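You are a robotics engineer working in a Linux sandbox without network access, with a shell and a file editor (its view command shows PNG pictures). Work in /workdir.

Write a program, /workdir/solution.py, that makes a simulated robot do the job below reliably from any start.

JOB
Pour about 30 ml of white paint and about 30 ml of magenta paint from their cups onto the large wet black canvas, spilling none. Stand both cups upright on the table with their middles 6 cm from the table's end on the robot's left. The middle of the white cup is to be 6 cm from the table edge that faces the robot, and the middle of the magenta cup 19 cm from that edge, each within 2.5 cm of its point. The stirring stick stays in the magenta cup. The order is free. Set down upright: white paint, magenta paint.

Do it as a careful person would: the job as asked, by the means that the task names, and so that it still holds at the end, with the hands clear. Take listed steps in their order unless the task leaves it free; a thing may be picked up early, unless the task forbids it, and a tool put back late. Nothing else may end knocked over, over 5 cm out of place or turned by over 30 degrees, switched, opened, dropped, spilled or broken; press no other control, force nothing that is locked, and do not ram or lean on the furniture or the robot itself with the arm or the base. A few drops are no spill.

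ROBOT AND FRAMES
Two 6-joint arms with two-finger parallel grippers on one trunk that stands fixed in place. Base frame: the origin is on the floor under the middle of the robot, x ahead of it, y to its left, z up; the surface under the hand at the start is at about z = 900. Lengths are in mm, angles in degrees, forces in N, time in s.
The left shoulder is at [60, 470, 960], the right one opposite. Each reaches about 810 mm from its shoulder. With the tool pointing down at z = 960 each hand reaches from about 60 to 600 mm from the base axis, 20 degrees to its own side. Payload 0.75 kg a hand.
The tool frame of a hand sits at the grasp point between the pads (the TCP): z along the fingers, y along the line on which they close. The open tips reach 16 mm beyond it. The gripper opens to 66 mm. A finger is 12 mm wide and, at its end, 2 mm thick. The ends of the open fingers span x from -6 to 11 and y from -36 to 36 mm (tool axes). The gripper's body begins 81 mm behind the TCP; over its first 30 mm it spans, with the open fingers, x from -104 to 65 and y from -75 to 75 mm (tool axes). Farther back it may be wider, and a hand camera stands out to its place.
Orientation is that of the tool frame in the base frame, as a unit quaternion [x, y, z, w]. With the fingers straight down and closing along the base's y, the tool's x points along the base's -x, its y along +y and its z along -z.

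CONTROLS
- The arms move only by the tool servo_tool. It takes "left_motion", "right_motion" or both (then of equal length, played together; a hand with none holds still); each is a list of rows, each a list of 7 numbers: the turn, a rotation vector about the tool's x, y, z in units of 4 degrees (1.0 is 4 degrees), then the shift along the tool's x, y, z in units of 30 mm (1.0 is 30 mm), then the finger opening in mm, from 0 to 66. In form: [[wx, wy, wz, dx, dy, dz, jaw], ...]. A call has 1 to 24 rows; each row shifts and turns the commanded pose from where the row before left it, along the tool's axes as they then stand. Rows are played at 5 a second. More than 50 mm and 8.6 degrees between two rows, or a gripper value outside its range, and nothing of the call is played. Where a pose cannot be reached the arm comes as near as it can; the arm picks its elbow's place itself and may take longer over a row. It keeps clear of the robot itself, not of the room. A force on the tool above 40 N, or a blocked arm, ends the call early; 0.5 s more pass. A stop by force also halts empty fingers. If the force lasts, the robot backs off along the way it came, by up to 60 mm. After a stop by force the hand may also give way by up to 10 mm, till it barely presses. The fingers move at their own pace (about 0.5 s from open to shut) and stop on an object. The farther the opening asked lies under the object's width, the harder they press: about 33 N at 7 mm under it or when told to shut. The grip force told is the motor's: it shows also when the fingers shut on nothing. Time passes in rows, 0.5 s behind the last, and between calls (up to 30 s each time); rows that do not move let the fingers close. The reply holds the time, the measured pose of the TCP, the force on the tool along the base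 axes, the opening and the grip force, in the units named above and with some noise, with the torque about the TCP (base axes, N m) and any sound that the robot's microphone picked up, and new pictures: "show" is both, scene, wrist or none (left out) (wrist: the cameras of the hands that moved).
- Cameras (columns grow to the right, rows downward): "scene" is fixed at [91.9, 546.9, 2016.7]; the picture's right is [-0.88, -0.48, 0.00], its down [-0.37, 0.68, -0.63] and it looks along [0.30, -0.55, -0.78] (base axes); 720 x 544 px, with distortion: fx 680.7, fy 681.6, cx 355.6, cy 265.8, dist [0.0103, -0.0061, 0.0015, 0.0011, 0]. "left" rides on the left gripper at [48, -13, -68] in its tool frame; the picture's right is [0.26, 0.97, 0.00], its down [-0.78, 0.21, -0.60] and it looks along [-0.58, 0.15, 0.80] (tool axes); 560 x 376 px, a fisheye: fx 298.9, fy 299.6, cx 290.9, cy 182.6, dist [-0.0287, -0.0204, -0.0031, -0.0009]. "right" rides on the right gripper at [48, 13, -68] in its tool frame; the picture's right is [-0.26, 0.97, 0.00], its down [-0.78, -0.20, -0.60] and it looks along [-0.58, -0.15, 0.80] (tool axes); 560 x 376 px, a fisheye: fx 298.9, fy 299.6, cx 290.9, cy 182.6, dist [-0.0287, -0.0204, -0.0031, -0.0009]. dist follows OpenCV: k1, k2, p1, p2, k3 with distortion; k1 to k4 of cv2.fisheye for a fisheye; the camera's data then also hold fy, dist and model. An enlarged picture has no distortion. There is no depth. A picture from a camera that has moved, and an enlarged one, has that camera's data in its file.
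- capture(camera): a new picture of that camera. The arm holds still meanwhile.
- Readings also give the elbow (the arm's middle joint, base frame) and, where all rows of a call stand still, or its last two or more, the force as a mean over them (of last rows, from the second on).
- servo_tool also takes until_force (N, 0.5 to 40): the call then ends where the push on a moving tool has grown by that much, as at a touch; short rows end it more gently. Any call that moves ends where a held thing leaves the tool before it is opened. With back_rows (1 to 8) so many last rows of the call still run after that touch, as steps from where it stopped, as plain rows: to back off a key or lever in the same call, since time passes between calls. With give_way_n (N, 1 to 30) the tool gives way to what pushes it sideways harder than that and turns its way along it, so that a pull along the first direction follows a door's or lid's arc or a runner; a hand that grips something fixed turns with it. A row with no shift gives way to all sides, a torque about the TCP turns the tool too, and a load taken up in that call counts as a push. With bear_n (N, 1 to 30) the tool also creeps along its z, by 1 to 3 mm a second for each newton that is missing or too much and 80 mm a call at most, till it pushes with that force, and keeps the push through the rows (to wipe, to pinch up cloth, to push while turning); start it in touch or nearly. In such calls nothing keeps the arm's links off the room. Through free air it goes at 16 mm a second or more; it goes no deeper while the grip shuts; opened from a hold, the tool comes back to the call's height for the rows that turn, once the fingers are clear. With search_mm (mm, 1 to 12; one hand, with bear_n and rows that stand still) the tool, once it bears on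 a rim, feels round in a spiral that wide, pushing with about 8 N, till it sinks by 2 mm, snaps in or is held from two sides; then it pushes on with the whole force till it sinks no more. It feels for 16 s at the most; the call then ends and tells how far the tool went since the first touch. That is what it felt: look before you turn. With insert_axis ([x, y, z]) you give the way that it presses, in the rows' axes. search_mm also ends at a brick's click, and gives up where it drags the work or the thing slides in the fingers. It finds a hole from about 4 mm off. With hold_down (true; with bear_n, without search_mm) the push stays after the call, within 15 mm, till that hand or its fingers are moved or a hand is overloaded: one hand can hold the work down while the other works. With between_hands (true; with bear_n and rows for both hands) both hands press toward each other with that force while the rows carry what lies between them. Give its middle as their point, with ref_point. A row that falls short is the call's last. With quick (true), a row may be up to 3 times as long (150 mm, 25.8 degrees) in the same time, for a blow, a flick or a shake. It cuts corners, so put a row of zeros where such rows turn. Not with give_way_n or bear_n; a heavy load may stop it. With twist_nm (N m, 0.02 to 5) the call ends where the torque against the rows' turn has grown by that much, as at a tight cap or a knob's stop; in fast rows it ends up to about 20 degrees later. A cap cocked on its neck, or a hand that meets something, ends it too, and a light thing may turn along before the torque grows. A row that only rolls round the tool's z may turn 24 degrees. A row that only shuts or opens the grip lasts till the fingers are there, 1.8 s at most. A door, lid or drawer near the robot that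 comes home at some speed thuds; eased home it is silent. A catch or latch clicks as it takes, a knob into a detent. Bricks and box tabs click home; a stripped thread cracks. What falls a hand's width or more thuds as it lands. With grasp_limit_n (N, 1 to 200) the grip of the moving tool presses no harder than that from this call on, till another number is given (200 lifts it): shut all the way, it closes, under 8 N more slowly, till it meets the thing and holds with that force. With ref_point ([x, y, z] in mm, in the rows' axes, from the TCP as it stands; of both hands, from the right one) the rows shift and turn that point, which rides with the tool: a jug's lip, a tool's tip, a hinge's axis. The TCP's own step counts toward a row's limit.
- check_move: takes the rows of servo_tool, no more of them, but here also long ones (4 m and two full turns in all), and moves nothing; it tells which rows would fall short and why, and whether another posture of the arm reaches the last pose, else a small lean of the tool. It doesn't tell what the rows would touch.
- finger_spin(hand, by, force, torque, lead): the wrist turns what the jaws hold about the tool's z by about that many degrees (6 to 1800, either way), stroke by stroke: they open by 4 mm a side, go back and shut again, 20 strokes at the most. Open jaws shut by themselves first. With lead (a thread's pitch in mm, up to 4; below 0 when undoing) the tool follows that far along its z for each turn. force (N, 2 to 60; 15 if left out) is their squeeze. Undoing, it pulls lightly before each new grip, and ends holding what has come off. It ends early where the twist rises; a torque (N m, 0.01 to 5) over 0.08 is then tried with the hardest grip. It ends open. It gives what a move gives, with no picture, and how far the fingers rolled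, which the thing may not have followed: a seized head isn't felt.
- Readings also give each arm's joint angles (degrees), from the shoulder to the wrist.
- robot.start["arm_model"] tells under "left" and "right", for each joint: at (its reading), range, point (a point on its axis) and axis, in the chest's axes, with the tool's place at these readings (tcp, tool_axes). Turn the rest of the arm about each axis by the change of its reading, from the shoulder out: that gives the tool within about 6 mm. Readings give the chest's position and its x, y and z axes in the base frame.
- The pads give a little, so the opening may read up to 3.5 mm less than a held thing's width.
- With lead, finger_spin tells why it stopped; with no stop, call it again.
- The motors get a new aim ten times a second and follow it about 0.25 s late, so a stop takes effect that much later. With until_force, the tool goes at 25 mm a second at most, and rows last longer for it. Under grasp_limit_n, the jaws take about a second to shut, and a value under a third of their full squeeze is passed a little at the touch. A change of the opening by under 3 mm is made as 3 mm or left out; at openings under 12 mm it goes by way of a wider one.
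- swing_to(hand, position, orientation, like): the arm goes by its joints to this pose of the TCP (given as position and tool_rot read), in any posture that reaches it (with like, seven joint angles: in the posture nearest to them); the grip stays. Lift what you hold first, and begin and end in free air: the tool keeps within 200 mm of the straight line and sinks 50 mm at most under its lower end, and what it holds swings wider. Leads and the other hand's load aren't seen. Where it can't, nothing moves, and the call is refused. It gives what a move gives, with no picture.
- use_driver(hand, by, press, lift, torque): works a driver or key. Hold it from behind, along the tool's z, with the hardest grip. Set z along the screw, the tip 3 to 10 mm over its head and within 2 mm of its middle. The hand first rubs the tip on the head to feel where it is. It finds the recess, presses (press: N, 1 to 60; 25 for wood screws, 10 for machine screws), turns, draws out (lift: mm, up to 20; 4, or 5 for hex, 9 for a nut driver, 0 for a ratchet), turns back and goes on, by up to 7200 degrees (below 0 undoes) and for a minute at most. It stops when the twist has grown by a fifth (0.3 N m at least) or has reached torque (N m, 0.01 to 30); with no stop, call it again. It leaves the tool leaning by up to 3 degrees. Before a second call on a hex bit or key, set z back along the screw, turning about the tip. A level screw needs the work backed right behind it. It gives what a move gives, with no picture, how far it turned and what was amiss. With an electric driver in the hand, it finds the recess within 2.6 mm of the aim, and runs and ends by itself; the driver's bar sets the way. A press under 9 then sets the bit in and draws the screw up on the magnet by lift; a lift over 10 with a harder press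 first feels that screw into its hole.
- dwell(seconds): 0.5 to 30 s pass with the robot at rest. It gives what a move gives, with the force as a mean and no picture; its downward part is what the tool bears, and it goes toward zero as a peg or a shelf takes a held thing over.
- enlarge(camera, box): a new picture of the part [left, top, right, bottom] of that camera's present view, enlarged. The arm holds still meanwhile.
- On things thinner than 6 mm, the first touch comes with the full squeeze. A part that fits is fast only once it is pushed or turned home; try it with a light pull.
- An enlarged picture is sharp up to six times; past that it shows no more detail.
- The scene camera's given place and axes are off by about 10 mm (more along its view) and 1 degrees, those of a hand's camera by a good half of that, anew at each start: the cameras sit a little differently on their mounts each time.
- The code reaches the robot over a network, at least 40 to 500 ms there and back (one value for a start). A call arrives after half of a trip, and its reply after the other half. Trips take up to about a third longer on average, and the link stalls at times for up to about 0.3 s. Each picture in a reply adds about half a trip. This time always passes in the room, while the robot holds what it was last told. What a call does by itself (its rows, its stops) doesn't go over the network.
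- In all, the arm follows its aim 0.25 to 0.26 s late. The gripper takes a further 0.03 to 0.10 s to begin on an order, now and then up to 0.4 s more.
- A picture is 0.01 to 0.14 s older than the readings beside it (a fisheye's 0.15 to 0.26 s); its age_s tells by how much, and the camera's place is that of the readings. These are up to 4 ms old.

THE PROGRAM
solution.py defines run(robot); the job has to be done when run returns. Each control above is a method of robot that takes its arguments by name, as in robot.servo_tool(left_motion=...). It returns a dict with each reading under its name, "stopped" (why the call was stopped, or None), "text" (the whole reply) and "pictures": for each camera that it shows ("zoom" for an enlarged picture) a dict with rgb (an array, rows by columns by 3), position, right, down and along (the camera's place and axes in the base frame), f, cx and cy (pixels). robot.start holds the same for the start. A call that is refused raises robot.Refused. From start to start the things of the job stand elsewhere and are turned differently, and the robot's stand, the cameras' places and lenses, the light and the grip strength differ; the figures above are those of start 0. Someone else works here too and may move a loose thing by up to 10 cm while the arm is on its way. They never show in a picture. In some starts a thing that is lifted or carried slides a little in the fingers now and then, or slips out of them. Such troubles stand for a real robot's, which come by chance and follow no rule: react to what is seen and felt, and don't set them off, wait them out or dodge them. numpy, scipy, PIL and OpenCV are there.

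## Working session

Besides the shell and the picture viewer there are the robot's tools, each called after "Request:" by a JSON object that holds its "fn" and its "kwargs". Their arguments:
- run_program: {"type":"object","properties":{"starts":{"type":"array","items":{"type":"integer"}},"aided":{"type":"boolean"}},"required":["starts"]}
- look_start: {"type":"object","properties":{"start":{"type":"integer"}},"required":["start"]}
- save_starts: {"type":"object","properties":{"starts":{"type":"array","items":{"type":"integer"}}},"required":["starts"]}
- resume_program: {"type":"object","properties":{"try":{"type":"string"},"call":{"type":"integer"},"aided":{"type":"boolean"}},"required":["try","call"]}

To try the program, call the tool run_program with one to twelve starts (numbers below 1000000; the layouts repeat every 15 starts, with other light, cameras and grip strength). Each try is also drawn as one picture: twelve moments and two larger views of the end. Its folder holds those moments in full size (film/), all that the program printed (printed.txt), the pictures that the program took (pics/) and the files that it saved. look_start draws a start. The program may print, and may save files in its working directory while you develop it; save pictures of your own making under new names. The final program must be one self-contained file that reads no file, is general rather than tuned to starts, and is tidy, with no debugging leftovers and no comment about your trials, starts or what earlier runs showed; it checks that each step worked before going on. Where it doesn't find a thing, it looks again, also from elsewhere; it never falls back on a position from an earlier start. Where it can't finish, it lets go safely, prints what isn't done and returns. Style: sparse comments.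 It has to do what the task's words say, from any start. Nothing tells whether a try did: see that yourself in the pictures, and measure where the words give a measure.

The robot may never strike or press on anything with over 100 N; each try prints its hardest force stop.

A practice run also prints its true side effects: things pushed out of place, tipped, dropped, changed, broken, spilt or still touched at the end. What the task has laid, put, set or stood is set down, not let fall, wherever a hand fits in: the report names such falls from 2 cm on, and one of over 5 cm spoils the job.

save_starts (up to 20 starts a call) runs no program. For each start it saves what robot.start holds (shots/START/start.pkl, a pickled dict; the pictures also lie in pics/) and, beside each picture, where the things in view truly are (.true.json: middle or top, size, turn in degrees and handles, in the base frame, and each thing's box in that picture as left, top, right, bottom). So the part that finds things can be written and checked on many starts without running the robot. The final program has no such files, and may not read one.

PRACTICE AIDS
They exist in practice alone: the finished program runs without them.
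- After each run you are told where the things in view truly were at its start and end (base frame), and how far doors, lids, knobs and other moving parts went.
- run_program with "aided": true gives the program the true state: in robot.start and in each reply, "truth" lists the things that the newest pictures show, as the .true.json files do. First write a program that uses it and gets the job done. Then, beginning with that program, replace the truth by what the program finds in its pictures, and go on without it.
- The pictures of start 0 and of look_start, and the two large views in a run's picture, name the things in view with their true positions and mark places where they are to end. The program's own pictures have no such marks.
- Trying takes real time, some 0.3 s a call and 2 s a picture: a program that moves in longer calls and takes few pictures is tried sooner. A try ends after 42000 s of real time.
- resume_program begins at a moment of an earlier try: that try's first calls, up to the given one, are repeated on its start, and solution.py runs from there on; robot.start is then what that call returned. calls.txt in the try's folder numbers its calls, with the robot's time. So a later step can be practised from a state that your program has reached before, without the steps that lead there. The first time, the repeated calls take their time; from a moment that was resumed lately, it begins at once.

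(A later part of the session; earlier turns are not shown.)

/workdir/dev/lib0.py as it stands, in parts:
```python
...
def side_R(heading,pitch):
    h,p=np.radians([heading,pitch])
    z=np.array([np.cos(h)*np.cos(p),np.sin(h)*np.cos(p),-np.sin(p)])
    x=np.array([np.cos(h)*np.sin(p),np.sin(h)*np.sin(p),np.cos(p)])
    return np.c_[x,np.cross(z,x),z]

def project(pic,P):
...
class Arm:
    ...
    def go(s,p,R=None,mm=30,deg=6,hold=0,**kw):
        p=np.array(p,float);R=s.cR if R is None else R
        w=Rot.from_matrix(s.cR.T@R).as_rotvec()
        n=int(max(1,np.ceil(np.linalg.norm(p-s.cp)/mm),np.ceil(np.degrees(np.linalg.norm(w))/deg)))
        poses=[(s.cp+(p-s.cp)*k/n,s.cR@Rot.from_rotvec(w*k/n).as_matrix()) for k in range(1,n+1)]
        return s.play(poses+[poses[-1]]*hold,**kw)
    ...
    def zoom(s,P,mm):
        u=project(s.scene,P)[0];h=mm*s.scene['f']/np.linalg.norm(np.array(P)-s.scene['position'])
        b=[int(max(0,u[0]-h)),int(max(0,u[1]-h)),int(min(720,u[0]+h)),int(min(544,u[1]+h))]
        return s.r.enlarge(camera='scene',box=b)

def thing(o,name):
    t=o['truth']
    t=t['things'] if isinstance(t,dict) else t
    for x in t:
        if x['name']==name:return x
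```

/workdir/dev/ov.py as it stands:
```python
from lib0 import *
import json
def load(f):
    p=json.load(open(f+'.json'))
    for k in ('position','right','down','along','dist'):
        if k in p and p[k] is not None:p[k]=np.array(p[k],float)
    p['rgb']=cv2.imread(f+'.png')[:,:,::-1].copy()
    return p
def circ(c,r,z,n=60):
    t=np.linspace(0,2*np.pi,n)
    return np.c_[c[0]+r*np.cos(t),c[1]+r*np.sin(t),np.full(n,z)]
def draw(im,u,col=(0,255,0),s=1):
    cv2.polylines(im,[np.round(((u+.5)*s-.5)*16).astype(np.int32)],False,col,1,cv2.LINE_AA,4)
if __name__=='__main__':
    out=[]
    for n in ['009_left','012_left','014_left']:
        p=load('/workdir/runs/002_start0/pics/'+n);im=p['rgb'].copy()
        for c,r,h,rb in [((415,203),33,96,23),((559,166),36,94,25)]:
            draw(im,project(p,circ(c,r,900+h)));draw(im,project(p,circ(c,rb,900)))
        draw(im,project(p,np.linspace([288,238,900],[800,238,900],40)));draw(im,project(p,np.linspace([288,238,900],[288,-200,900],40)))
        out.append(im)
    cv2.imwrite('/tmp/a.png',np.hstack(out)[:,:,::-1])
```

View /tmp/a.png

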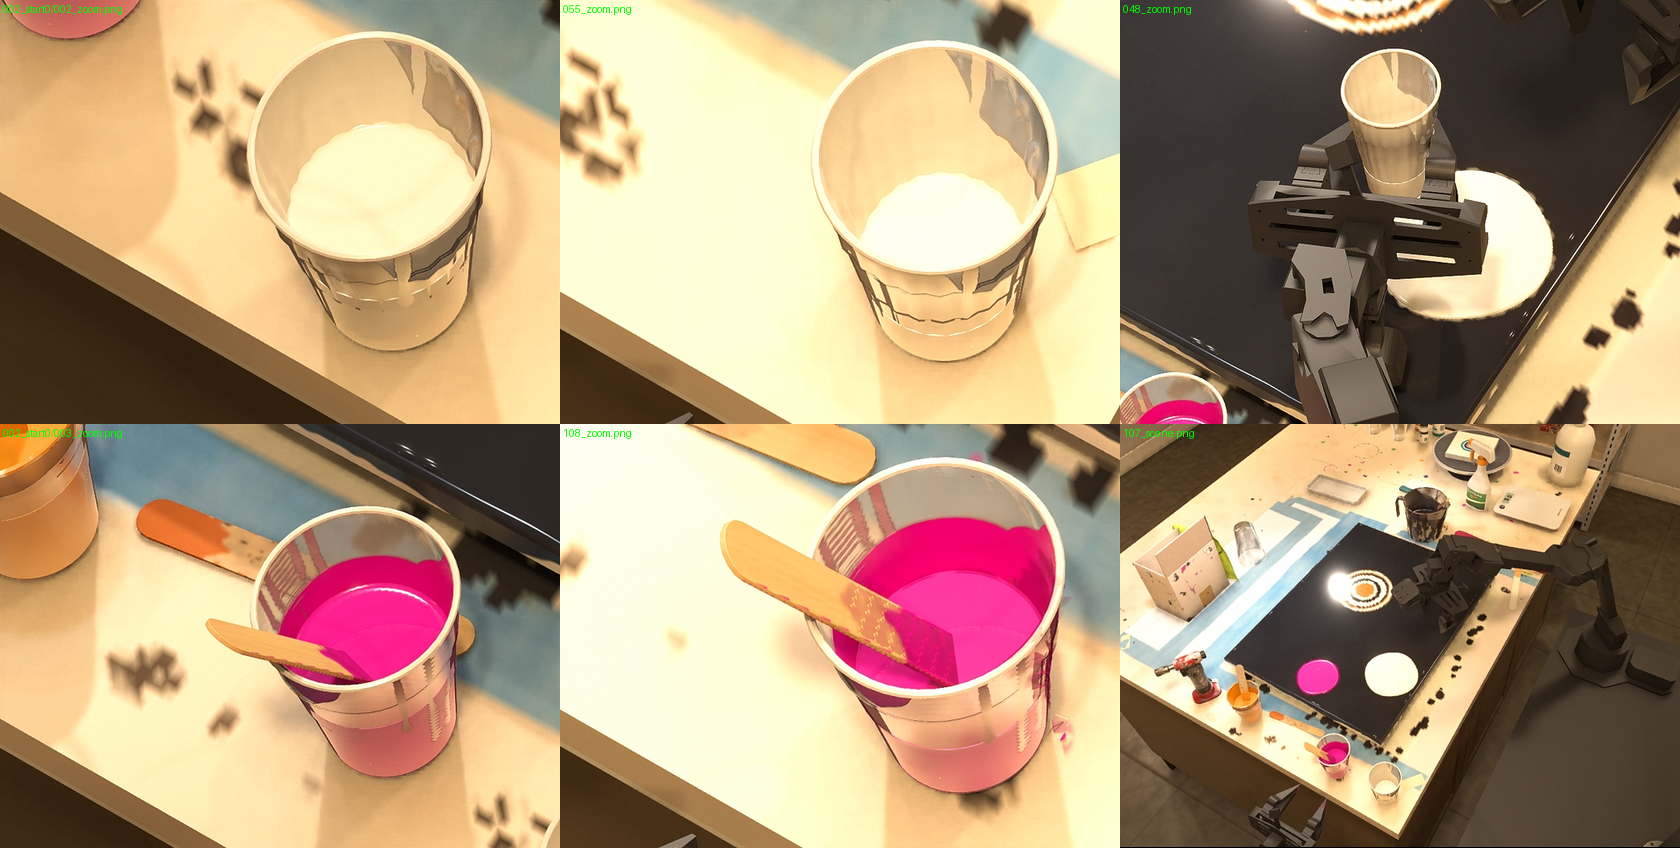

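```bash
cd /workdir/dev; cat > meas1.py <<'EOF'
from ov import *
from scipy.optimize import least_squares
from scipy.ndimage import map_coordinates, gaussian_filter
def rays(p,u):
    u=np.atleast_2d(u).astype(float)
    x=(u[:,0]-p['cx'])/p['f'];y=(u[:,1]-p['cy'])/p.get('fy',p['f'])
    if p.get('model')=='fisheye':
        td=np.hypot(x,y)+1e-9;t=td.copy();d=p['dist']
        for _ in range(12):t=td/(1+d[0]*t**2+d[1]*t**4+d[2]*t**6+d[3]*t**8)
        c=np.c_[x/td*np.sin(t),y/td*np.sin(t),np.cos(t)]
    else:
        if p.get('dist') is not None:
            x,y=cv2.undistortPoints(np.c_[x,y][:,None],np.eye(3),p['dist'])[:,0].T
        c=np.c_[x,y,np.ones(len(x))]
    v=c@np.array([p['right'],p['down'],p['along']])
    return v/np.linalg.norm(v,axis=1)[:,None]
def plane(p,u,z):
    v=rays(p,u);return p['position']+v*((z-p['position'][2])/v[:,2])[:,None]
def ortho(p,c,z,half,res):
    g=np.arange(-half,half+1e-6,res);X,Y=np.meshgrid(c[0]+g,c[1]+g)
    u=project(p,np.c_[X.ravel(),Y.ravel(),np.full(X.size,z)]).astype(np.float32)
    return cv2.remap(p['rgb'],u[:,0].reshape(X.shape),u[:,1].reshape(X.shape),cv2.INTER_LINEAR)
if __name__=='__main__':
    out=[]
    for f,c,h,R in [('002_start0/pics/002_zoom',(415,203),996,33),('004_start0/pics/055_zoom',(350,182),996,33),('002_start0/pics/003_zoom',(559,166),994,36),('004_start0/pics/108_zoom',(478,181),994,36)]:
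        p=load('/workdir/runs/'+f)
        im=ortho(p,np.array(c)+[-25,20],h,100,.25)
        for k in range(0,801,40):
            cv2.line(im,(k,0),(k,8),(0,0,0));cv2.line(im,(0,k),(8,k),(0,0,0))
        out.append(im)
        print(f,p['position'],p['f'])
    cv2.imwrite('/tmp/a.png',np.vstack([np.hstack(out[:2]),np.hstack(out[2:])])[:,:,::-1])
    p=load('/workdir/runs/004_start0/pics/107_scene')
    im=ortho(p,(560,-20),950,160,.5).astype(int)
    for nm,m in [('w',(im.min(2)>130)),('m',(im[...,0]>150)&(im[...,1]<110)&(im[...,2]>70))]:
        n,l,st,ce=cv2.connectedComponentsWithStats(m.astype(np.uint8))
        for i in range(1,n):
            if st[i,4]>3000:print(nm,ce[i]*.5+[400,-180],st[i,4]*.25,st[i,2:4]*.5)
EOF
python3 meas1.py
```

```text
002_start0/pics/002_zoom [  91.9  546.9 2016.7] 4924.3
004_start0/pics/055_zoom [  91.9  546.9 2016.7] 4924.3
002_start0/pics/003_zoom [  91.9  546.9 2016.7] 4144.9
004_start0/pics/108_zoom [  91.9  546.9 2016.7] 5050.6
w [455.4 -87.2] 12571.25 [119.  132.5]
w [541.4 118.5] 5147.0 [280.  46.]
m [604.5   6.2] 7985.75 [104. 106.]
```

View /tmp/a.png

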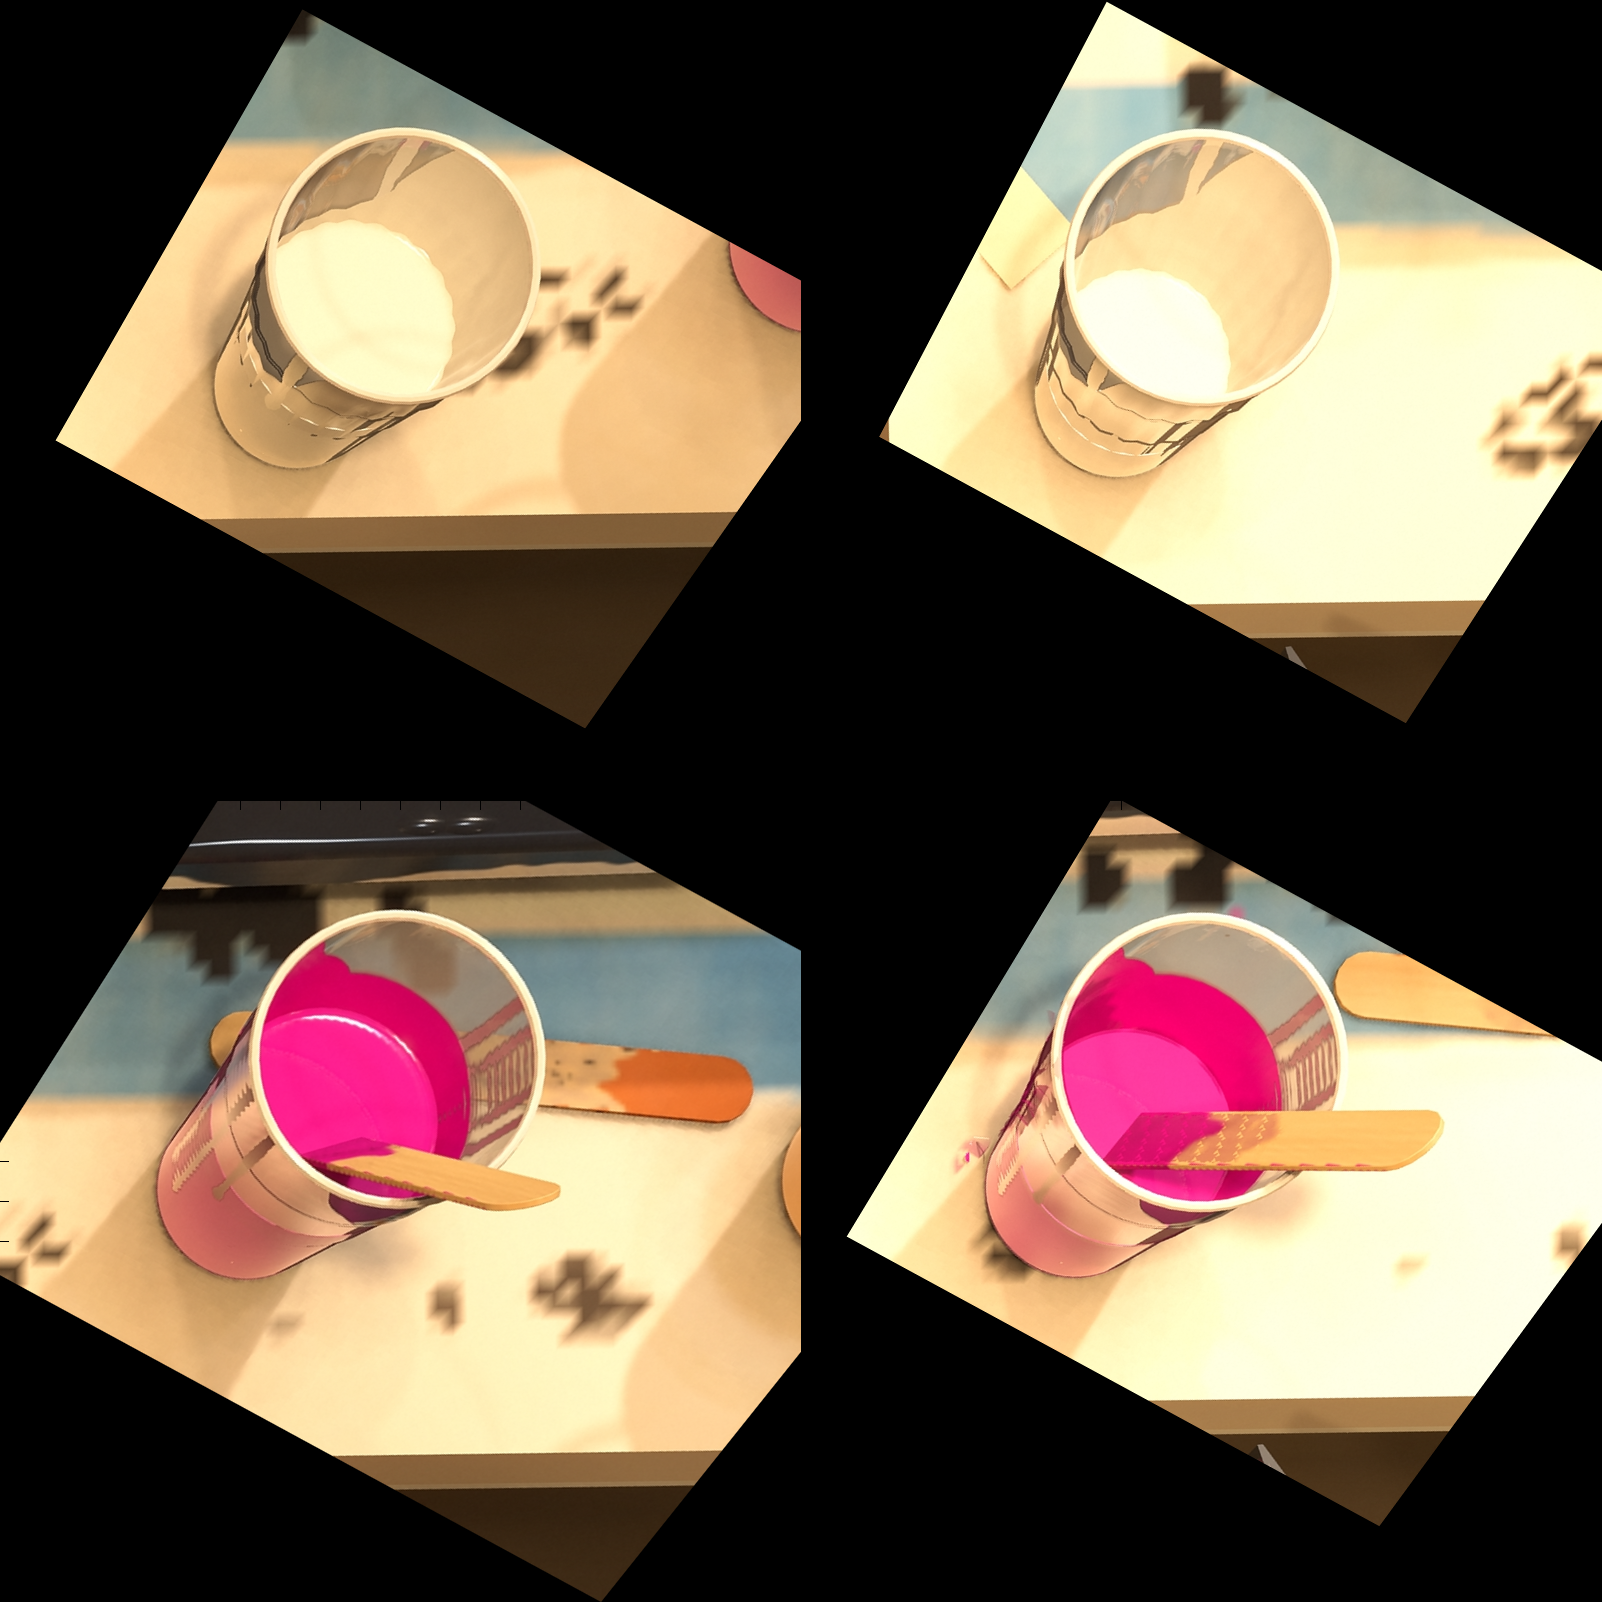

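```bash
cd /workdir/dev; cat > ov2.py <<'EOF'
from meas1 import *
def truth(s):
    t={}
    for c in ('scene','left','right'):
        for x in json.load(open(f'/workdir/shots/{s}/pics/000_{c}.true.json'))['things']:t[x['name']]=x
    return t
def rect(x,z=None):
    a=np.radians(x['yaw']);e=np.array([np.cos(a),np.sin(a),0])*x['size'][0]/2;f=np.array([-np.sin(a),np.cos(a),0])*x['size'][1]/2
    c=np.array(x['centre']);c[2]=x['foot_top_z'][1] if z is None else z
    P=[c+e+f,c+e-f,c-e-f,c-e+f,c+e+f]
    return np.vstack([np.linspace(P[i],P[i+1],40) for i in range(4)])
if __name__=='__main__':
    out=[]
    for s in [1,2,5,7,9,12]:
        t=truth(s);d=pickle.load(open(f'/workdir/shots/{s}/start.pkl','rb'))
        row=[]
        for c in('left','right'):
            p=d['pictures'][c];im=p['rgb'].copy()
            for n in('white paint cup','magenta paint cup'):
                draw(im,project(p,circ(t[n]['centre'],t[n]['size'][0]/2,t[n]['foot_top_z'][1])))
            draw(im,project(p,rect(t['large wet canvas'])));draw(im,project(p,rect(t['island top'])))
            row.append(im[:,:240] if c=='left' else im)
        out.append(np.hstack(row))
    cv2.imwrite('/tmp/a.png',np.vstack([np.hstack(out[i:i+2]) for i in (0,2,4)])[:,:,::-1])
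EOF
python3 ov2.py
```

```text
(no output)
```

View /tmp/a.png

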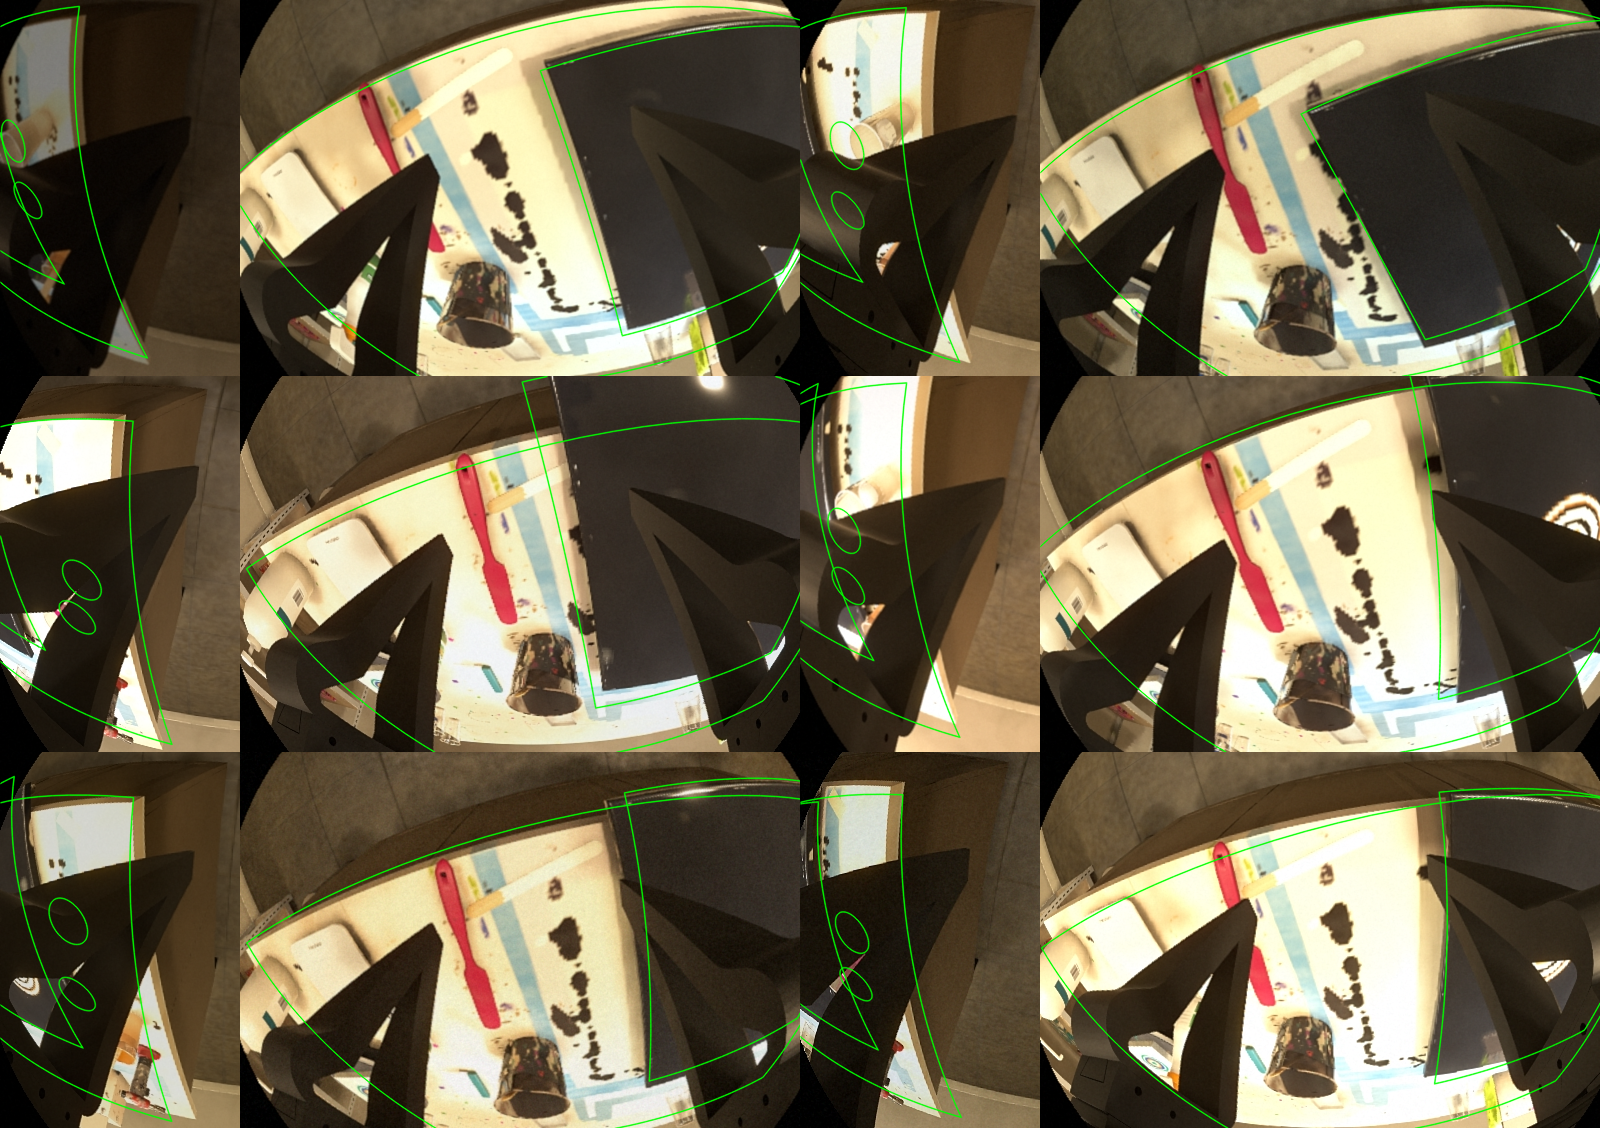

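```bash
cd /workdir/dev; cat > p4.py <<'EOF'
def Rz(d): return Rot.from_euler('z',d,degrees=True).as_matrix()
def run(robot):
    a=Arm(robot);b=Arm(robot,'right');D={'truth':robot.start['truth'],'scene':robot.start['pictures']['scene']}
    def snap(arm,tag):
        o=arm.o;D[tag]=dict(pic=o['pictures'][arm.side],p=arm.p,R=arm.R,q=o[arm.side+'_joint angles'],truth=o['truth'],w=o[arm.side+'_width'])
    w=np.array(thing(robot.start,'white paint cup')['centre']);m=np.array(thing(robot.start,'magenta paint cup')['centre'])
    D['zoom']=a.zoom((w+m)/2-[60,0,0],230)['pictures']['zoom']
    a.go([420,420,1170],side_R(-90,80),mm=40,deg=8)
    a.go([470,300,1200],side_R(-90,42),hold=3,show='wrist',mm=40,deg=8);snap(a,'s1')
    a.go([470,340,1130],side_R(-90,22),hold=3,show='wrist');snap(a,'s2')
    a.go([470,380,1050],side_R(-90,8),hold=3,show='wrist');snap(a,'s3')
    for n,c in (('w',w),('m',m)):
        a.go([c[0],c[1]+150,985],side_R(-90,10),hold=3,show='wrist');snap(a,n+'1')
        a.go([c[0],c[1]+90,950],side_R(-90,5),hold=3,show='wrist');snap(a,n+'2')
        a.go([c[0],c[1]+62,946],side_R(-90,10),hold=3,show='wrist');snap(a,n+'3')
        a.go([c[0],c[1]+130,960])
    R0=b.cR.copy()
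    b.go([430,-260,1220],Rz(70)@R0@Rot.from_euler('y',-5,degrees=True).as_matrix(),hold=3,show='wrist',mm=40,deg=8);snap(b,'r1')
    b.go([450,-230,1180],Rz(70)@R0@Rot.from_euler('y',-20,degrees=True).as_matrix(),hold=3,show='wrist',jaw=0);snap(b,'r2')
    pickle.dump(D,open('data.pkl','wb'))
EOF
cat lib0.py p4.py > ../solution.py
```

```text
(no output)
```

Request:
{"fn": "run_program", "kwargs": {"starts": [1,2,3,4,5,7,8,9,10,11,12,14], "aided": true}}

```text
start 1: the program ran to its end; ended at 33 s after 15 calls; force stops 0; side effects: none; picture: runs/005_start1/film.png
truly, at the start (base frame, mm): white paint cup middle [449.0, 122.0, 948.0], turned 23.0 degrees; large wet canvas middle [609.0, -209.0, 925.0], turned 5.0 degrees; island top middle [879.0, -541.0, 881.0], turned 90.0 degrees; magenta paint cup middle [559.0, 116.0, 947.0], turned 90.0 degrees; white-dipped stirring stick middle [339.0, -589.0, 901.0], turned -75.0 degrees; silicone spatula middle [440.0, -704.0, 907.0], turned -8.0 degrees
truly, at the end (base frame, mm): white paint cup middle [449.0, 122.0, 948.0], turned 23.0 degrees; large wet canvas middle [609.0, -209.0, 925.0], turned 5.0 degrees; island top middle [879.0, -541.0, 881.0], turned 90.0 degrees; magenta paint cup middle [559.0, 116.0, 947.0], turned 90.0 degrees; magenta-dipped stirring stick middle [564.0, 133.0, 971.0], turned 75.0 degrees; copper-dipped stirring stick middle [625.0, 83.0, 901.0], turned -174.0 degrees; gold paint cup middle [731.0, 116.0, 948.0], turned 90.0 degrees; gold-dipped stirring stick middle [743.0, 103.0, 971.0], turned -48.0 degrees; butane torch middle [883.0, 140.0, 977.0], turned 58.0 degrees; torch gas knob middle [855.0, 95.0, 1039.0], turned to 0.0 degrees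 (shut 0.0, open 90.0)
truly, parts that move: torch gas knob turns from 0 (shut) to 90 (open) degrees: 0 at the start, 0 to 0 on the way, 0 at the end

start 2: the program ran to its end; ended at 29 s after 15 calls; force stops 0; side effects: none; picture: runs/005_start2/film.png
truly, at the start (base frame, mm): white paint cup middle [438.0, 206.0, 948.0], turned 179.0 degrees; large wet canvas middle [619.0, -235.0, 925.0], turned 10.0 degrees; island top middle [879.0, -491.0, 881.0], turned 90.0 degrees; magenta paint cup middle [559.0, 166.0, 947.0], turned 90.0 degrees; white-dipped stirring stick middle [339.0, -539.0, 901.0], turned -75.0 degrees; silicone spatula middle [440.0, -654.0, 907.0], turned -8.0 degrees; magenta-dipped stirring stick middle [564.0, 183.0, 971.0], turned 75.0 degrees; navy-dipped stirring stick middle [670.0, -632.0, 971.0], turned -157.0 degrees
truly, at the end (base frame, mm): white paint cup middle [438.0, 206.0, 948.0], turned 179.0 degrees; large wet canvas middle [619.0, -235.0, 925.0], turned 10.0 degrees; island top middle [879.0, -491.0, 881.0], turned 90.0 degrees; magenta paint cup middle [559.0, 166.0, 947.0], turned 90.0 degrees; magenta-dipped stirring stick middle [564.0, 183.0, 971.0], turned 75.0 degrees; copper-dipped stirring stick middle [625.0, 133.0, 901.0], turned -174.0 degrees; gold paint cup middle [731.0, 166.0, 948.0], turned 90.0 degrees; gold-dipped stirring stick middle [743.0, 153.0, 971.0], turned -48.0 degrees; butane torch middle [883.0, 190.0, 977.0], turned 58.0 degrees; torch gas knob middle [855.0, 145.0, 1039.0], turned to 0.0 degrees (shut 0.0, open 90.0); torch igniter button middle [884.0, 192.0, 1008.0], slid to -0.0 (shut 0.0, open 6.0); white-dipped stirring stick middle [339.0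, -539.0, 901.0], turned -75.0 degrees
truly, parts that move: torch gas knob turns from 0 (shut) to 90 (open) degrees: 0 at the start, 0 to 0 on the way, 0 at the end; torch igniter button slides from 0 (shut) to 6 (open) mm: -0 at the start, -0 to -0 on the way, -0 at the end

start 3: the program ran to its end; ended at 27 s after 15 calls; force stops 0; side effects: none; picture: runs/005_start3/film.png
truly, at the start (base frame, mm): white paint cup middle [462.0, 138.0, 948.0], turned -26.0 degrees; large wet canvas middle [564.0, -258.0, 925.0], turned 5.0 degrees; island top middle [879.0, -541.0, 881.0], turned 90.0 degrees; magenta paint cup middle [559.0, 116.0, 947.0], turned 90.0 degrees; white-dipped stirring stick middle [339.0, -589.0, 901.0], turned -75.0 degrees; silicone spatula middle [440.0, -704.0, 907.0], turned -8.0 degrees
truly, at the end (base frame, mm): white paint cup middle [462.0, 138.0, 948.0], turned -26.0 degrees; large wet canvas middle [564.0, -258.0, 925.0], turned 5.0 degrees; island top middle [879.0, -541.0, 881.0], turned 90.0 degrees; magenta paint cup middle [559.0, 116.0, 947.0], turned 90.0 degrees; magenta-dipped stirring stick middle [564.0, 133.0, 971.0], turned 75.0 degrees; copper-dipped stirring stick middle [625.0, 83.0, 901.0], turned -174.0 degrees; gold paint cup middle [731.0, 116.0, 948.0], turned 90.0 degrees; gold-dipped stirring stick middle [743.0, 103.0, 971.0], turned -48.0 degrees; butane torch middle [883.0, 140.0, 977.0], turned 58.0 degrees; torch gas knob middle [855.0, 95.0, 1039.0], turned to 0.0 degrees (shut 0.0, open 90.0); torch igniter button middle [884.0, 142.0, 1008.0], slid to -0.0 (shut 0.0, open 6.0); white-dipped stirring stick middle [339.0, -589.0, 901.0], turned -75.0 degrees
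truly, parts that move: torch gas knob turns from 0 (shut) to 90 (open) degrees: 0 at the start, 0 to 0 on the way, 0 at the end; torch igniter button slides from 0 (shut) to 6 (open) mm: -0 at the start, -0 to -0 on the way, -0 at the end

start 4: the program ran to its end; ended at 26 s after 15 calls; force stops 0; side effects: none; picture: runs/005_start4/film.png
truly, at the start (base frame, mm): white paint cup middle [428.0, 197.0, 948.0], turned -75.0 degrees; large wet canvas middle [554.0, -184.0, 925.0], turned 172.0 degrees; island top middle [879.0, -491.0, 881.0], turned 90.0 degrees; magenta paint cup middle [559.0, 166.0, 947.0], turned 90.0 degrees; white-dipped stirring stick middle [339.0, -539.0, 901.0], turned -75.0 degrees; silicone spatula middle [440.0, -654.0, 907.0], turned -8.0 degrees; magenta-dipped stirring stick middle [564.0, 183.0, 971.0], turned 75.0 degrees; navy-dipped stirring stick middle [670.0, -632.0, 971.0], turned -157.0 degrees
truly, at the end (base frame, mm): white paint cup middle [428.0, 197.0, 948.0], turned -75.0 degrees; large wet canvas middle [554.0, -184.0, 925.0], turned 172.0 degrees; island top middle [879.0, -491.0, 881.0], turned 90.0 degrees; magenta paint cup middle [559.0, 166.0, 947.0], turned 90.0 degrees; magenta-dipped stirring stick middle [564.0, 183.0, 971.0], turned 75.0 degrees; copper-dipped stirring stick middle [625.0, 133.0, 901.0], turned -174.0 degrees; gold paint cup middle [731.0, 166.0, 948.0], turned 90.0 degrees; gold-dipped stirring stick middle [743.0, 153.0, 971.0], turned -48.0 degrees; butane torch middle [883.0, 190.0, 977.0], turned 58.0 degrees; torch gas knob middle [855.0, 145.0, 1039.0], turned to 0.0 degrees (shut 0.0, open 90.0); torch igniter button middle [884.0,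 192.0, 1008.0], slid to -0.0 (shut 0.0, open 6.0); white-dipped stirring stick middle [339.0, -539.0, 901.0], turned -75.0 degrees
truly, parts that move: torch gas knob turns from 0 (shut) to 90 (open) degrees: 0 at the start, 0 to 0 on the way, 0 at the end; torch igniter button slides from 0 (shut) to 6 (open) mm: -0 at the start, -0 to -0 on the way, -0 at the end

start 5: the program ran to its end; ended at 26 s after 15 calls; force stops 0; side effects: none; picture: runs/005_start5/film.png
truly, at the start (base frame, mm): white paint cup middle [519.0, 252.0, 948.0], turned 5.0 degrees; large wet canvas middle [569.0, -240.0, 908.0], turned -1.0 degrees; island top middle [929.0, -441.0, 881.0], turned 90.0 degrees; magenta paint cup middle [609.0, 216.0, 947.0], turned 90.0 degrees; white-dipped stirring stick middle [389.0, -489.0, 901.0], turned -74.0 degrees; silicone spatula middle [490.0, -604.0, 907.0], turned -8.0 degrees; magenta-dipped stirring stick middle [614.0, 233.0, 971.0], turned 75.0 degrees
truly, at the end (base frame, mm): white paint cup middle [519.0, 252.0, 948.0], turned 5.0 degrees; large wet canvas middle [569.0, -240.0, 908.0], turned -1.0 degrees; island top middle [929.0, -441.0, 881.0], turned 90.0 degrees; magenta paint cup middle [609.0, 216.0, 947.0], turned 90.0 degrees; magenta-dipped stirring stick middle [614.0, 233.0, 971.0], turned 75.0 degrees; copper-dipped stirring stick middle [675.0, 183.0, 901.0], turned -174.0 degrees; gold paint cup middle [781.0, 216.0, 948.0], turned 90.0 degrees; gold-dipped stirring stick middle [793.0, 203.0, 971.0], turned -48.0 degrees; butane torch middle [933.0, 240.0, 977.0], turned 58.0 degrees; torch gas knob middle [905.0, 195.0, 1039.0], turned to 0.0 degrees (shut 0.0, open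 90.0); white-dipped stirring stick middle [389.0, -489.0, 901.0], turned -74.0 degrees; silicone spatula middle [490.0, -604.0, 907.0], turned -8.0 degrees
truly, parts that move: torch gas knob turns from 0 (shut) to 90 (open) degrees: 0 at the start, 0 to 0 on the way, 0 at the end

start 7: the program ran to its end; ended at 27 s after 15 calls; force stops 0; side effects: none; picture: runs/005_start7/film.png
truly, at the start (base frame, mm): white paint cup middle [454.0, 195.0, 948.0], turned -99.0 degrees; large wet canvas middle [568.0, -150.0, 925.0], turned -179.0 degrees; island top middle [879.0, -491.0, 881.0], turned 90.0 degrees; magenta paint cup middle [559.0, 166.0, 947.0], turned 90.0 degrees; white-dipped stirring stick middle [339.0, -539.0, 901.0], turned -75.0 degrees; silicone spatula middle [440.0, -654.0, 907.0], turned -8.0 degrees; magenta-dipped stirring stick middle [564.0, 183.0, 971.0], turned 75.0 degrees; navy-dipped stirring stick middle [670.0, -632.0, 971.0], turned -157.0 degrees
truly, at the end (base frame, mm): white paint cup middle [454.0, 195.0, 948.0], turned -99.0 degrees; large wet canvas middle [568.0, -150.0, 925.0], turned -179.0 degrees; island top middle [879.0, -491.0, 881.0], turned 90.0 degrees; magenta paint cup middle [559.0, 166.0, 947.0], turned 90.0 degrees; magenta-dipped stirring stick middle [564.0, 183.0, 971.0], turned 75.0 degrees; copper-dipped stirring stick middle [625.0, 133.0, 901.0], turned -174.0 degrees; gold paint cup middle [731.0, 166.0, 948.0], turned 90.0 degrees; gold-dipped stirring stick middle [743.0, 153.0, 971.0], turned -48.0 degrees; butane torch middle [883.0, 190.0, 977.0], turned 58.0 degrees; torch gas knob middle [855.0, 145.0, 1039.0], turned to 0.0 degrees (shut 0.0,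 open 90.0); white-dipped stirring stick middle [339.0, -539.0, 901.0], turned -75.0 degrees
truly, parts that move: torch gas knob turns from 0 (shut) to 90 (open) degrees: 0 at the start, 0 to 0 on the way, 0 at the end

start 8: the program ran to its end; ended at 27 s after 15 calls; force stops 0; side effects: none; picture: runs/005_start8/film.png
truly, at the start (base frame, mm): white paint cup middle [425.0, 233.0, 948.0], turned 158.0 degrees; large wet canvas middle [641.0, -178.0, 925.0], turned -171.0 degrees; island top middle [879.0, -441.0, 881.0], turned 90.0 degrees; magenta paint cup middle [559.0, 216.0, 947.0], turned 90.0 degrees; white-dipped stirring stick middle [339.0, -489.0, 901.0], turned -75.0 degrees; silicone spatula middle [440.0, -604.0, 907.0], turned -8.0 degrees; magenta-dipped stirring stick middle [564.0, 233.0, 971.0], turned 75.0 degrees; navy-dipped stirring stick middle [670.0, -582.0, 971.0], turned -157.0 degrees
truly, at the end (base frame, mm): white paint cup middle [425.0, 233.0, 948.0], turned 158.0 degrees; large wet canvas middle [641.0, -178.0, 925.0], turned -171.0 degrees; island top middle [879.0, -441.0, 881.0], turned 90.0 degrees; magenta paint cup middle [559.0, 216.0, 947.0], turned 90.0 degrees; magenta-dipped stirring stick middle [564.0, 233.0, 971.0], turned 75.0 degrees; copper-dipped stirring stick middle [625.0, 183.0, 901.0], turned -174.0 degrees; gold paint cup middle [731.0, 216.0, 948.0], turned 90.0 degrees; gold-dipped stirring stick middle [743.0, 203.0, 971.0], turned -48.0 degrees; butane torch middle [883.0, 240.0, 977.0], turned 58.0 degrees; torch gas knob middle [855.0, 195.0, 1039.0], turned to 0.0 degrees (shut 0.0, open 90.0); white-dipped stirring stick middle [339.0, -489.0, 901.0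], turned -75.0 degrees; silicone spatula middle [440.0, -604.0, 907.0], turned -8.0 degrees; navy-dipped stirring stick middle [670.0, -582.0, 971.0], turned -157.0 degrees; measuring jug middle [697.0, -575.0, 962.0], turned -171.0 degrees
truly, parts that move: torch gas knob turns from 0 (shut) to 90 (open) degrees: 0 at the start, 0 to 0 on the way, 0 at the end

start 9: the program ran to its end; ended at 28 s after 15 calls; force stops 1, the hardest at 40 N; side effects: none; picture: runs/005_start9/film.png
truly, at the start (base frame, mm): white paint cup middle [466.0, 241.0, 948.0], turned 148.0 degrees; large wet canvas middle [604.0, -136.0, 909.0], turned 3.0 degrees; island top middle [929.0, -441.0, 881.0], turned 90.0 degrees; magenta paint cup middle [609.0, 216.0, 947.0], turned 90.0 degrees; white-dipped stirring stick middle [389.0, -489.0, 901.0], turned -75.0 degrees; silicone spatula middle [490.0, -604.0, 907.0], turned -8.0 degrees; magenta-dipped stirring stick middle [614.0, 233.0, 971.0], turned 75.0 degrees
truly, at the end (base frame, mm): white paint cup middle [466.0, 241.0, 948.0], turned 148.0 degrees; large wet canvas middle [604.0, -136.0, 909.0], turned 3.0 degrees; island top middle [929.0, -441.0, 881.0], turned 90.0 degrees; magenta paint cup middle [609.0, 216.0, 947.0], turned 90.0 degrees; magenta-dipped stirring stick middle [614.0, 233.0, 971.0], turned 75.0 degrees; copper-dipped stirring stick middle [675.0, 183.0, 901.0], turned -174.0 degrees; gold paint cup middle [781.0, 216.0, 948.0], turned 90.0 degrees; gold-dipped stirring stick middle [793.0, 203.0, 971.0], turned -48.0 degrees; butane torch middle [933.0, 240.0, 977.0], turned 58.0 degrees; torch gas knob middle [905.0, 195.0, 1039.0], turned to 0.0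 degrees (shut 0.0, open 90.0); torch igniter button middle [934.0, 242.0, 1008.0], slid to -0.0 (shut 0.0, open 6.0); white-dipped stirring stick middle [389.0, -489.0, 901.0], turned -75.0 degrees; silicone spatula middle [490.0, -604.0, 907.0], turned -8.0 degrees
truly, parts that move: torch gas knob turns from 0 (shut) to 90 (open) degrees: 0 at the start, 0 to 0 on the way, 0 at the end; torch igniter button slides from 0 (shut) to 6 (open) mm: -0 at the start, -0 to -0 on the way, -0 at the end
STOP stopped in row 10 (right hand): the force on the tool passed its limit at 40 N (the readings are from after the stop); the commanded pose is now the measured one

start 10: the program ran to its end; ended at 30 s after 15 calls; force stops 0; side effects: none; picture: runs/005_start10/film.png
truly, at the start (base frame, mm): white paint cup middle [455.0, 177.0, 948.0], turned -138.0 degrees; large wet canvas middle [661.0, -146.0, 925.0], turned -1.0 degrees; island top middle [879.0, -491.0, 881.0], turned 90.0 degrees; magenta paint cup middle [559.0, 166.0, 947.0], turned 90.0 degrees; white-dipped stirring stick middle [339.0, -539.0, 901.0], turned -75.0 degrees; silicone spatula middle [440.0, -654.0, 907.0], turned -8.0 degrees; magenta-dipped stirring stick middle [564.0, 183.0, 971.0], turned 75.0 degrees; navy-dipped stirring stick middle [670.0, -632.0, 971.0], turned -157.0 degrees
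truly, at the end (base frame, mm): white paint cup middle [455.0, 177.0, 948.0], turned -138.0 degrees; large wet canvas middle [661.0, -146.0, 925.0], turned -1.0 degrees; island top middle [879.0, -491.0, 881.0], turned 90.0 degrees; magenta paint cup middle [559.0, 166.0, 947.0], turned 90.0 degrees; magenta-dipped stirring stick middle [564.0, 183.0, 971.0], turned 75.0 degrees; copper-dipped stirring stick middle [625.0, 133.0, 901.0], turned -174.0 degrees; gold paint cup middle [731.0, 166.0, 948.0], turned 90.0 degrees; gold-dipped stirring stick middle [743.0, 153.0, 971.0], turned -48.0 degrees; butane torch middle [883.0, 190.0, 977.0], turned 58.0 degrees; torch gas knob middle [855.0, 145.0, 1039.0], turned to 0.0 degrees (shut 0.0, open 90.0); torch igniter button middle [884.0, 192.0, 1008.0], slid to -0.0 (shut 0.0, open 6.0); white-dipped stirring stick middle [339.0, -539.0, 901.0], turned -75.0 degrees
truly, parts that move: torch gas knob turns from 0 (shut) to 90 (open) degrees: 0 at the start, 0 to 0 on the way, 0 at the end; torch igniter button slides from 0 (shut) to 6 (open) mm: -0 at the start, -0 to -0 on the way, -0 at the end

start 11: the program ran to its end; ended at 31 s after 15 calls; force stops 0; side effects: none; picture: runs/005_start11/film.png
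truly, at the start (base frame, mm): white paint cup middle [465.0, 156.0, 948.0], turned -10.0 degrees; large wet canvas middle [708.0, -204.0, 925.0], turned -178.0 degrees; island top middle [879.0, -491.0, 881.0], turned 90.0 degrees; magenta paint cup middle [559.0, 166.0, 947.0], turned 90.0 degrees; white-dipped stirring stick middle [339.0, -539.0, 901.0], turned -75.0 degrees; silicone spatula middle [440.0, -654.0, 907.0], turned -8.0 degrees; magenta-dipped stirring stick middle [564.0, 183.0, 971.0], turned 75.0 degrees; navy-dipped stirring stick middle [670.0, -632.0, 971.0], turned -157.0 degrees
truly, at the end (base frame, mm): white paint cup middle [465.0, 156.0, 948.0], turned -10.0 degrees; large wet canvas middle [708.0, -204.0, 925.0], turned -178.0 degrees; island top middle [879.0, -491.0, 881.0], turned 90.0 degrees; magenta paint cup middle [559.0, 166.0, 947.0], turned 90.0 degrees; magenta-dipped stirring stick middle [564.0, 183.0, 971.0], turned 75.0 degrees; copper-dipped stirring stick middle [625.0, 133.0, 901.0], turned -174.0 degrees; gold paint cup middle [731.0, 166.0, 948.0], turned 90.0 degrees; gold-dipped stirring stick middle [743.0, 153.0, 971.0], turned -48.0 degrees; butane torch middle [883.0, 190.0, 977.0], turned 58.0 degrees; torch gas knob middle [855.0, 145.0, 1039.0], turned to 0.0 degrees (shut 0.0, open 90.0); white-dipped stirring stick middle [339.0, -539.0, 901.0], turned -75.0 degrees
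truly, parts that move: torch gas knob turns from 0 (shut) to 90 (open) degrees: 0 at the start, 0 to 0 on the way, 0 at the end

start 12: the program ran to its end; ended at 31 s after 15 calls; force stops 0; side effects: none; picture: runs/005_start12/film.png
truly, at the start (base frame, mm): white paint cup middle [495.0, 200.0, 948.0], turned 66.0 degrees; large wet canvas middle [627.0, -146.0, 925.0], turned 178.0 degrees; island top middle [929.0, -491.0, 881.0], turned 90.0 degrees; magenta paint cup middle [609.0, 166.0, 947.0], turned 90.0 degrees; white-dipped stirring stick middle [389.0, -539.0, 901.0], turned -75.0 degrees; silicone spatula middle [490.0, -654.0, 907.0], turned -8.0 degrees
truly, at the end (base frame, mm): white paint cup middle [495.0, 200.0, 948.0], turned 66.0 degrees; large wet canvas middle [627.0, -146.0, 925.0], turned 178.0 degrees; island top middle [929.0, -491.0, 881.0], turned 90.0 degrees; magenta paint cup middle [609.0, 166.0, 947.0], turned 90.0 degrees; magenta-dipped stirring stick middle [614.0, 183.0, 971.0], turned 75.0 degrees; copper-dipped stirring stick middle [675.0, 133.0, 901.0], turned -174.0 degrees; gold paint cup middle [781.0, 166.0, 948.0], turned 90.0 degrees; gold-dipped stirring stick middle [793.0, 153.0, 971.0], turned -48.0 degrees; butane torch middle [933.0, 190.0, 977.0], turned 58.0 degrees; torch gas knob middle [905.0, 145.0, 1039.0], turned to 0.0 degrees (shut 0.0, open 90.0); white-dipped stirring stick middle [389.0, -539.0, 901.0], turned -75.0 degrees
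truly, parts that move: torch gas knob turns from 0 (shut) to 90 (open) degrees: 0 at the start, 0 to 0 on the way, 0 at the end

start 14: the program ran to its end; ended at 28 s after 15 calls; force stops 0; side effects: none; picture: runs/005_start14/film.png
truly, at the start (base frame, mm): white paint cup middle [460.0, 139.0, 948.0], turned 115.0 degrees; large wet canvas middle [606.0, -264.0, 925.0], turned 174.0 degrees; island top middle [879.0, -541.0, 881.0], turned 90.0 degrees; magenta paint cup middle [559.0, 116.0, 947.0], turned 90.0 degrees; white-dipped stirring stick middle [339.0, -589.0, 901.0], turned -75.0 degrees; silicone spatula middle [440.0, -704.0, 907.0], turned -8.0 degrees
truly, at the end (base frame, mm): white paint cup middle [460.0, 139.0, 948.0], turned 115.0 degrees; large wet canvas middle [606.0, -264.0, 925.0], turned 174.0 degrees; island top middle [879.0, -541.0, 881.0], turned 90.0 degrees; magenta paint cup middle [559.0, 116.0, 947.0], turned 90.0 degrees; magenta-dipped stirring stick middle [564.0, 133.0, 971.0], turned 75.0 degrees; copper-dipped stirring stick middle [625.0, 83.0, 901.0], turned -174.0 degrees; gold paint cup middle [731.0, 116.0, 948.0], turned 90.0 degrees; gold-dipped stirring stick middle [743.0, 103.0, 971.0], turned -48.0 degrees; butane torch middle [883.0, 140.0, 977.0], turned 58.0 degrees; torch gas knob middle [855.0, 95.0, 1039.0], turned to 0.0 degrees (shut 0.0, open 90.0); torch igniter button middle [884.0, 142.0, 1008.0], slid to -0.0 (shut 0.0, open 6.0); white-dipped stirring stick middle [339.0, -589.0, 901.0], turned -75.0 degrees
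truly, parts that move: torch gas knob turns from 0 (shut) to 90 (open) degrees: 0 at the start, 0 to 0 on the way, 0 at the end; torch igniter button slides from 0 (shut) to 6 (open) mm: -0 at the start, -0 to -0 on the way, -0 at the end
```

```bash
cd /workdir/dev; cat > ds.py <<'EOF'
from ov2 import *
import glob
S=[1,2,3,4,5,7,8,9,10,11,12,14]
def data(s): return pickle.load(open(f'/workdir/runs/005_start{s}/data.pkl','rb'))
def grid(ims,cols,f='/tmp/a.png',w=None):
    if w: ims=[cv2.resize(i,(w,int(i.shape[0]*w/i.shape[1])),interpolation=cv2.INTER_AREA) for i in ims]
    H=max(i.shape[0] for i in ims);W=max(i.shape[1] for i in ims)
    M=np.zeros((H*((len(ims)+cols-1)//cols),W*cols,3),np.uint8)
    for k,i in enumerate(ims):
        if i.ndim==2:i=np.dstack([i]*3)
        M[k//cols*H:k//cols*H+i.shape[0],k%cols*W:k%cols*W+i.shape[1]]=i
    cv2.imwrite(f,M[:,:,::-1])
EOF
python3 -c "
from ds import *
ims=[]
for s in [1,5,9,11]:
    D=data(s)
    ims+=[D[k]['pic']['rgb'] for k in ['s1','s2','s3','w1','w2','w3','r1','r2']]
grid(ims,4,w=420)
D=data(9);print(D['r1']['p'],D['r1']['q'],D['r2']['p'],D['r2']['q'])
"; cat ../runs/005_start9/calls.txt | tail -3
```

```text
[ 419.3 -280.3 1209.2] [26.7, 19.6, 0.0, 32.2, 2.6, 124.3, -33.5] [ 444.7 -254.5 1163.9] [24.2, 9.6, 0.0, 59.5, 11.3, 96.0, -34.9]
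13 22.7 s servo_tool
14 25.6 s servo_tool
15 27.4 s servo_tool
```

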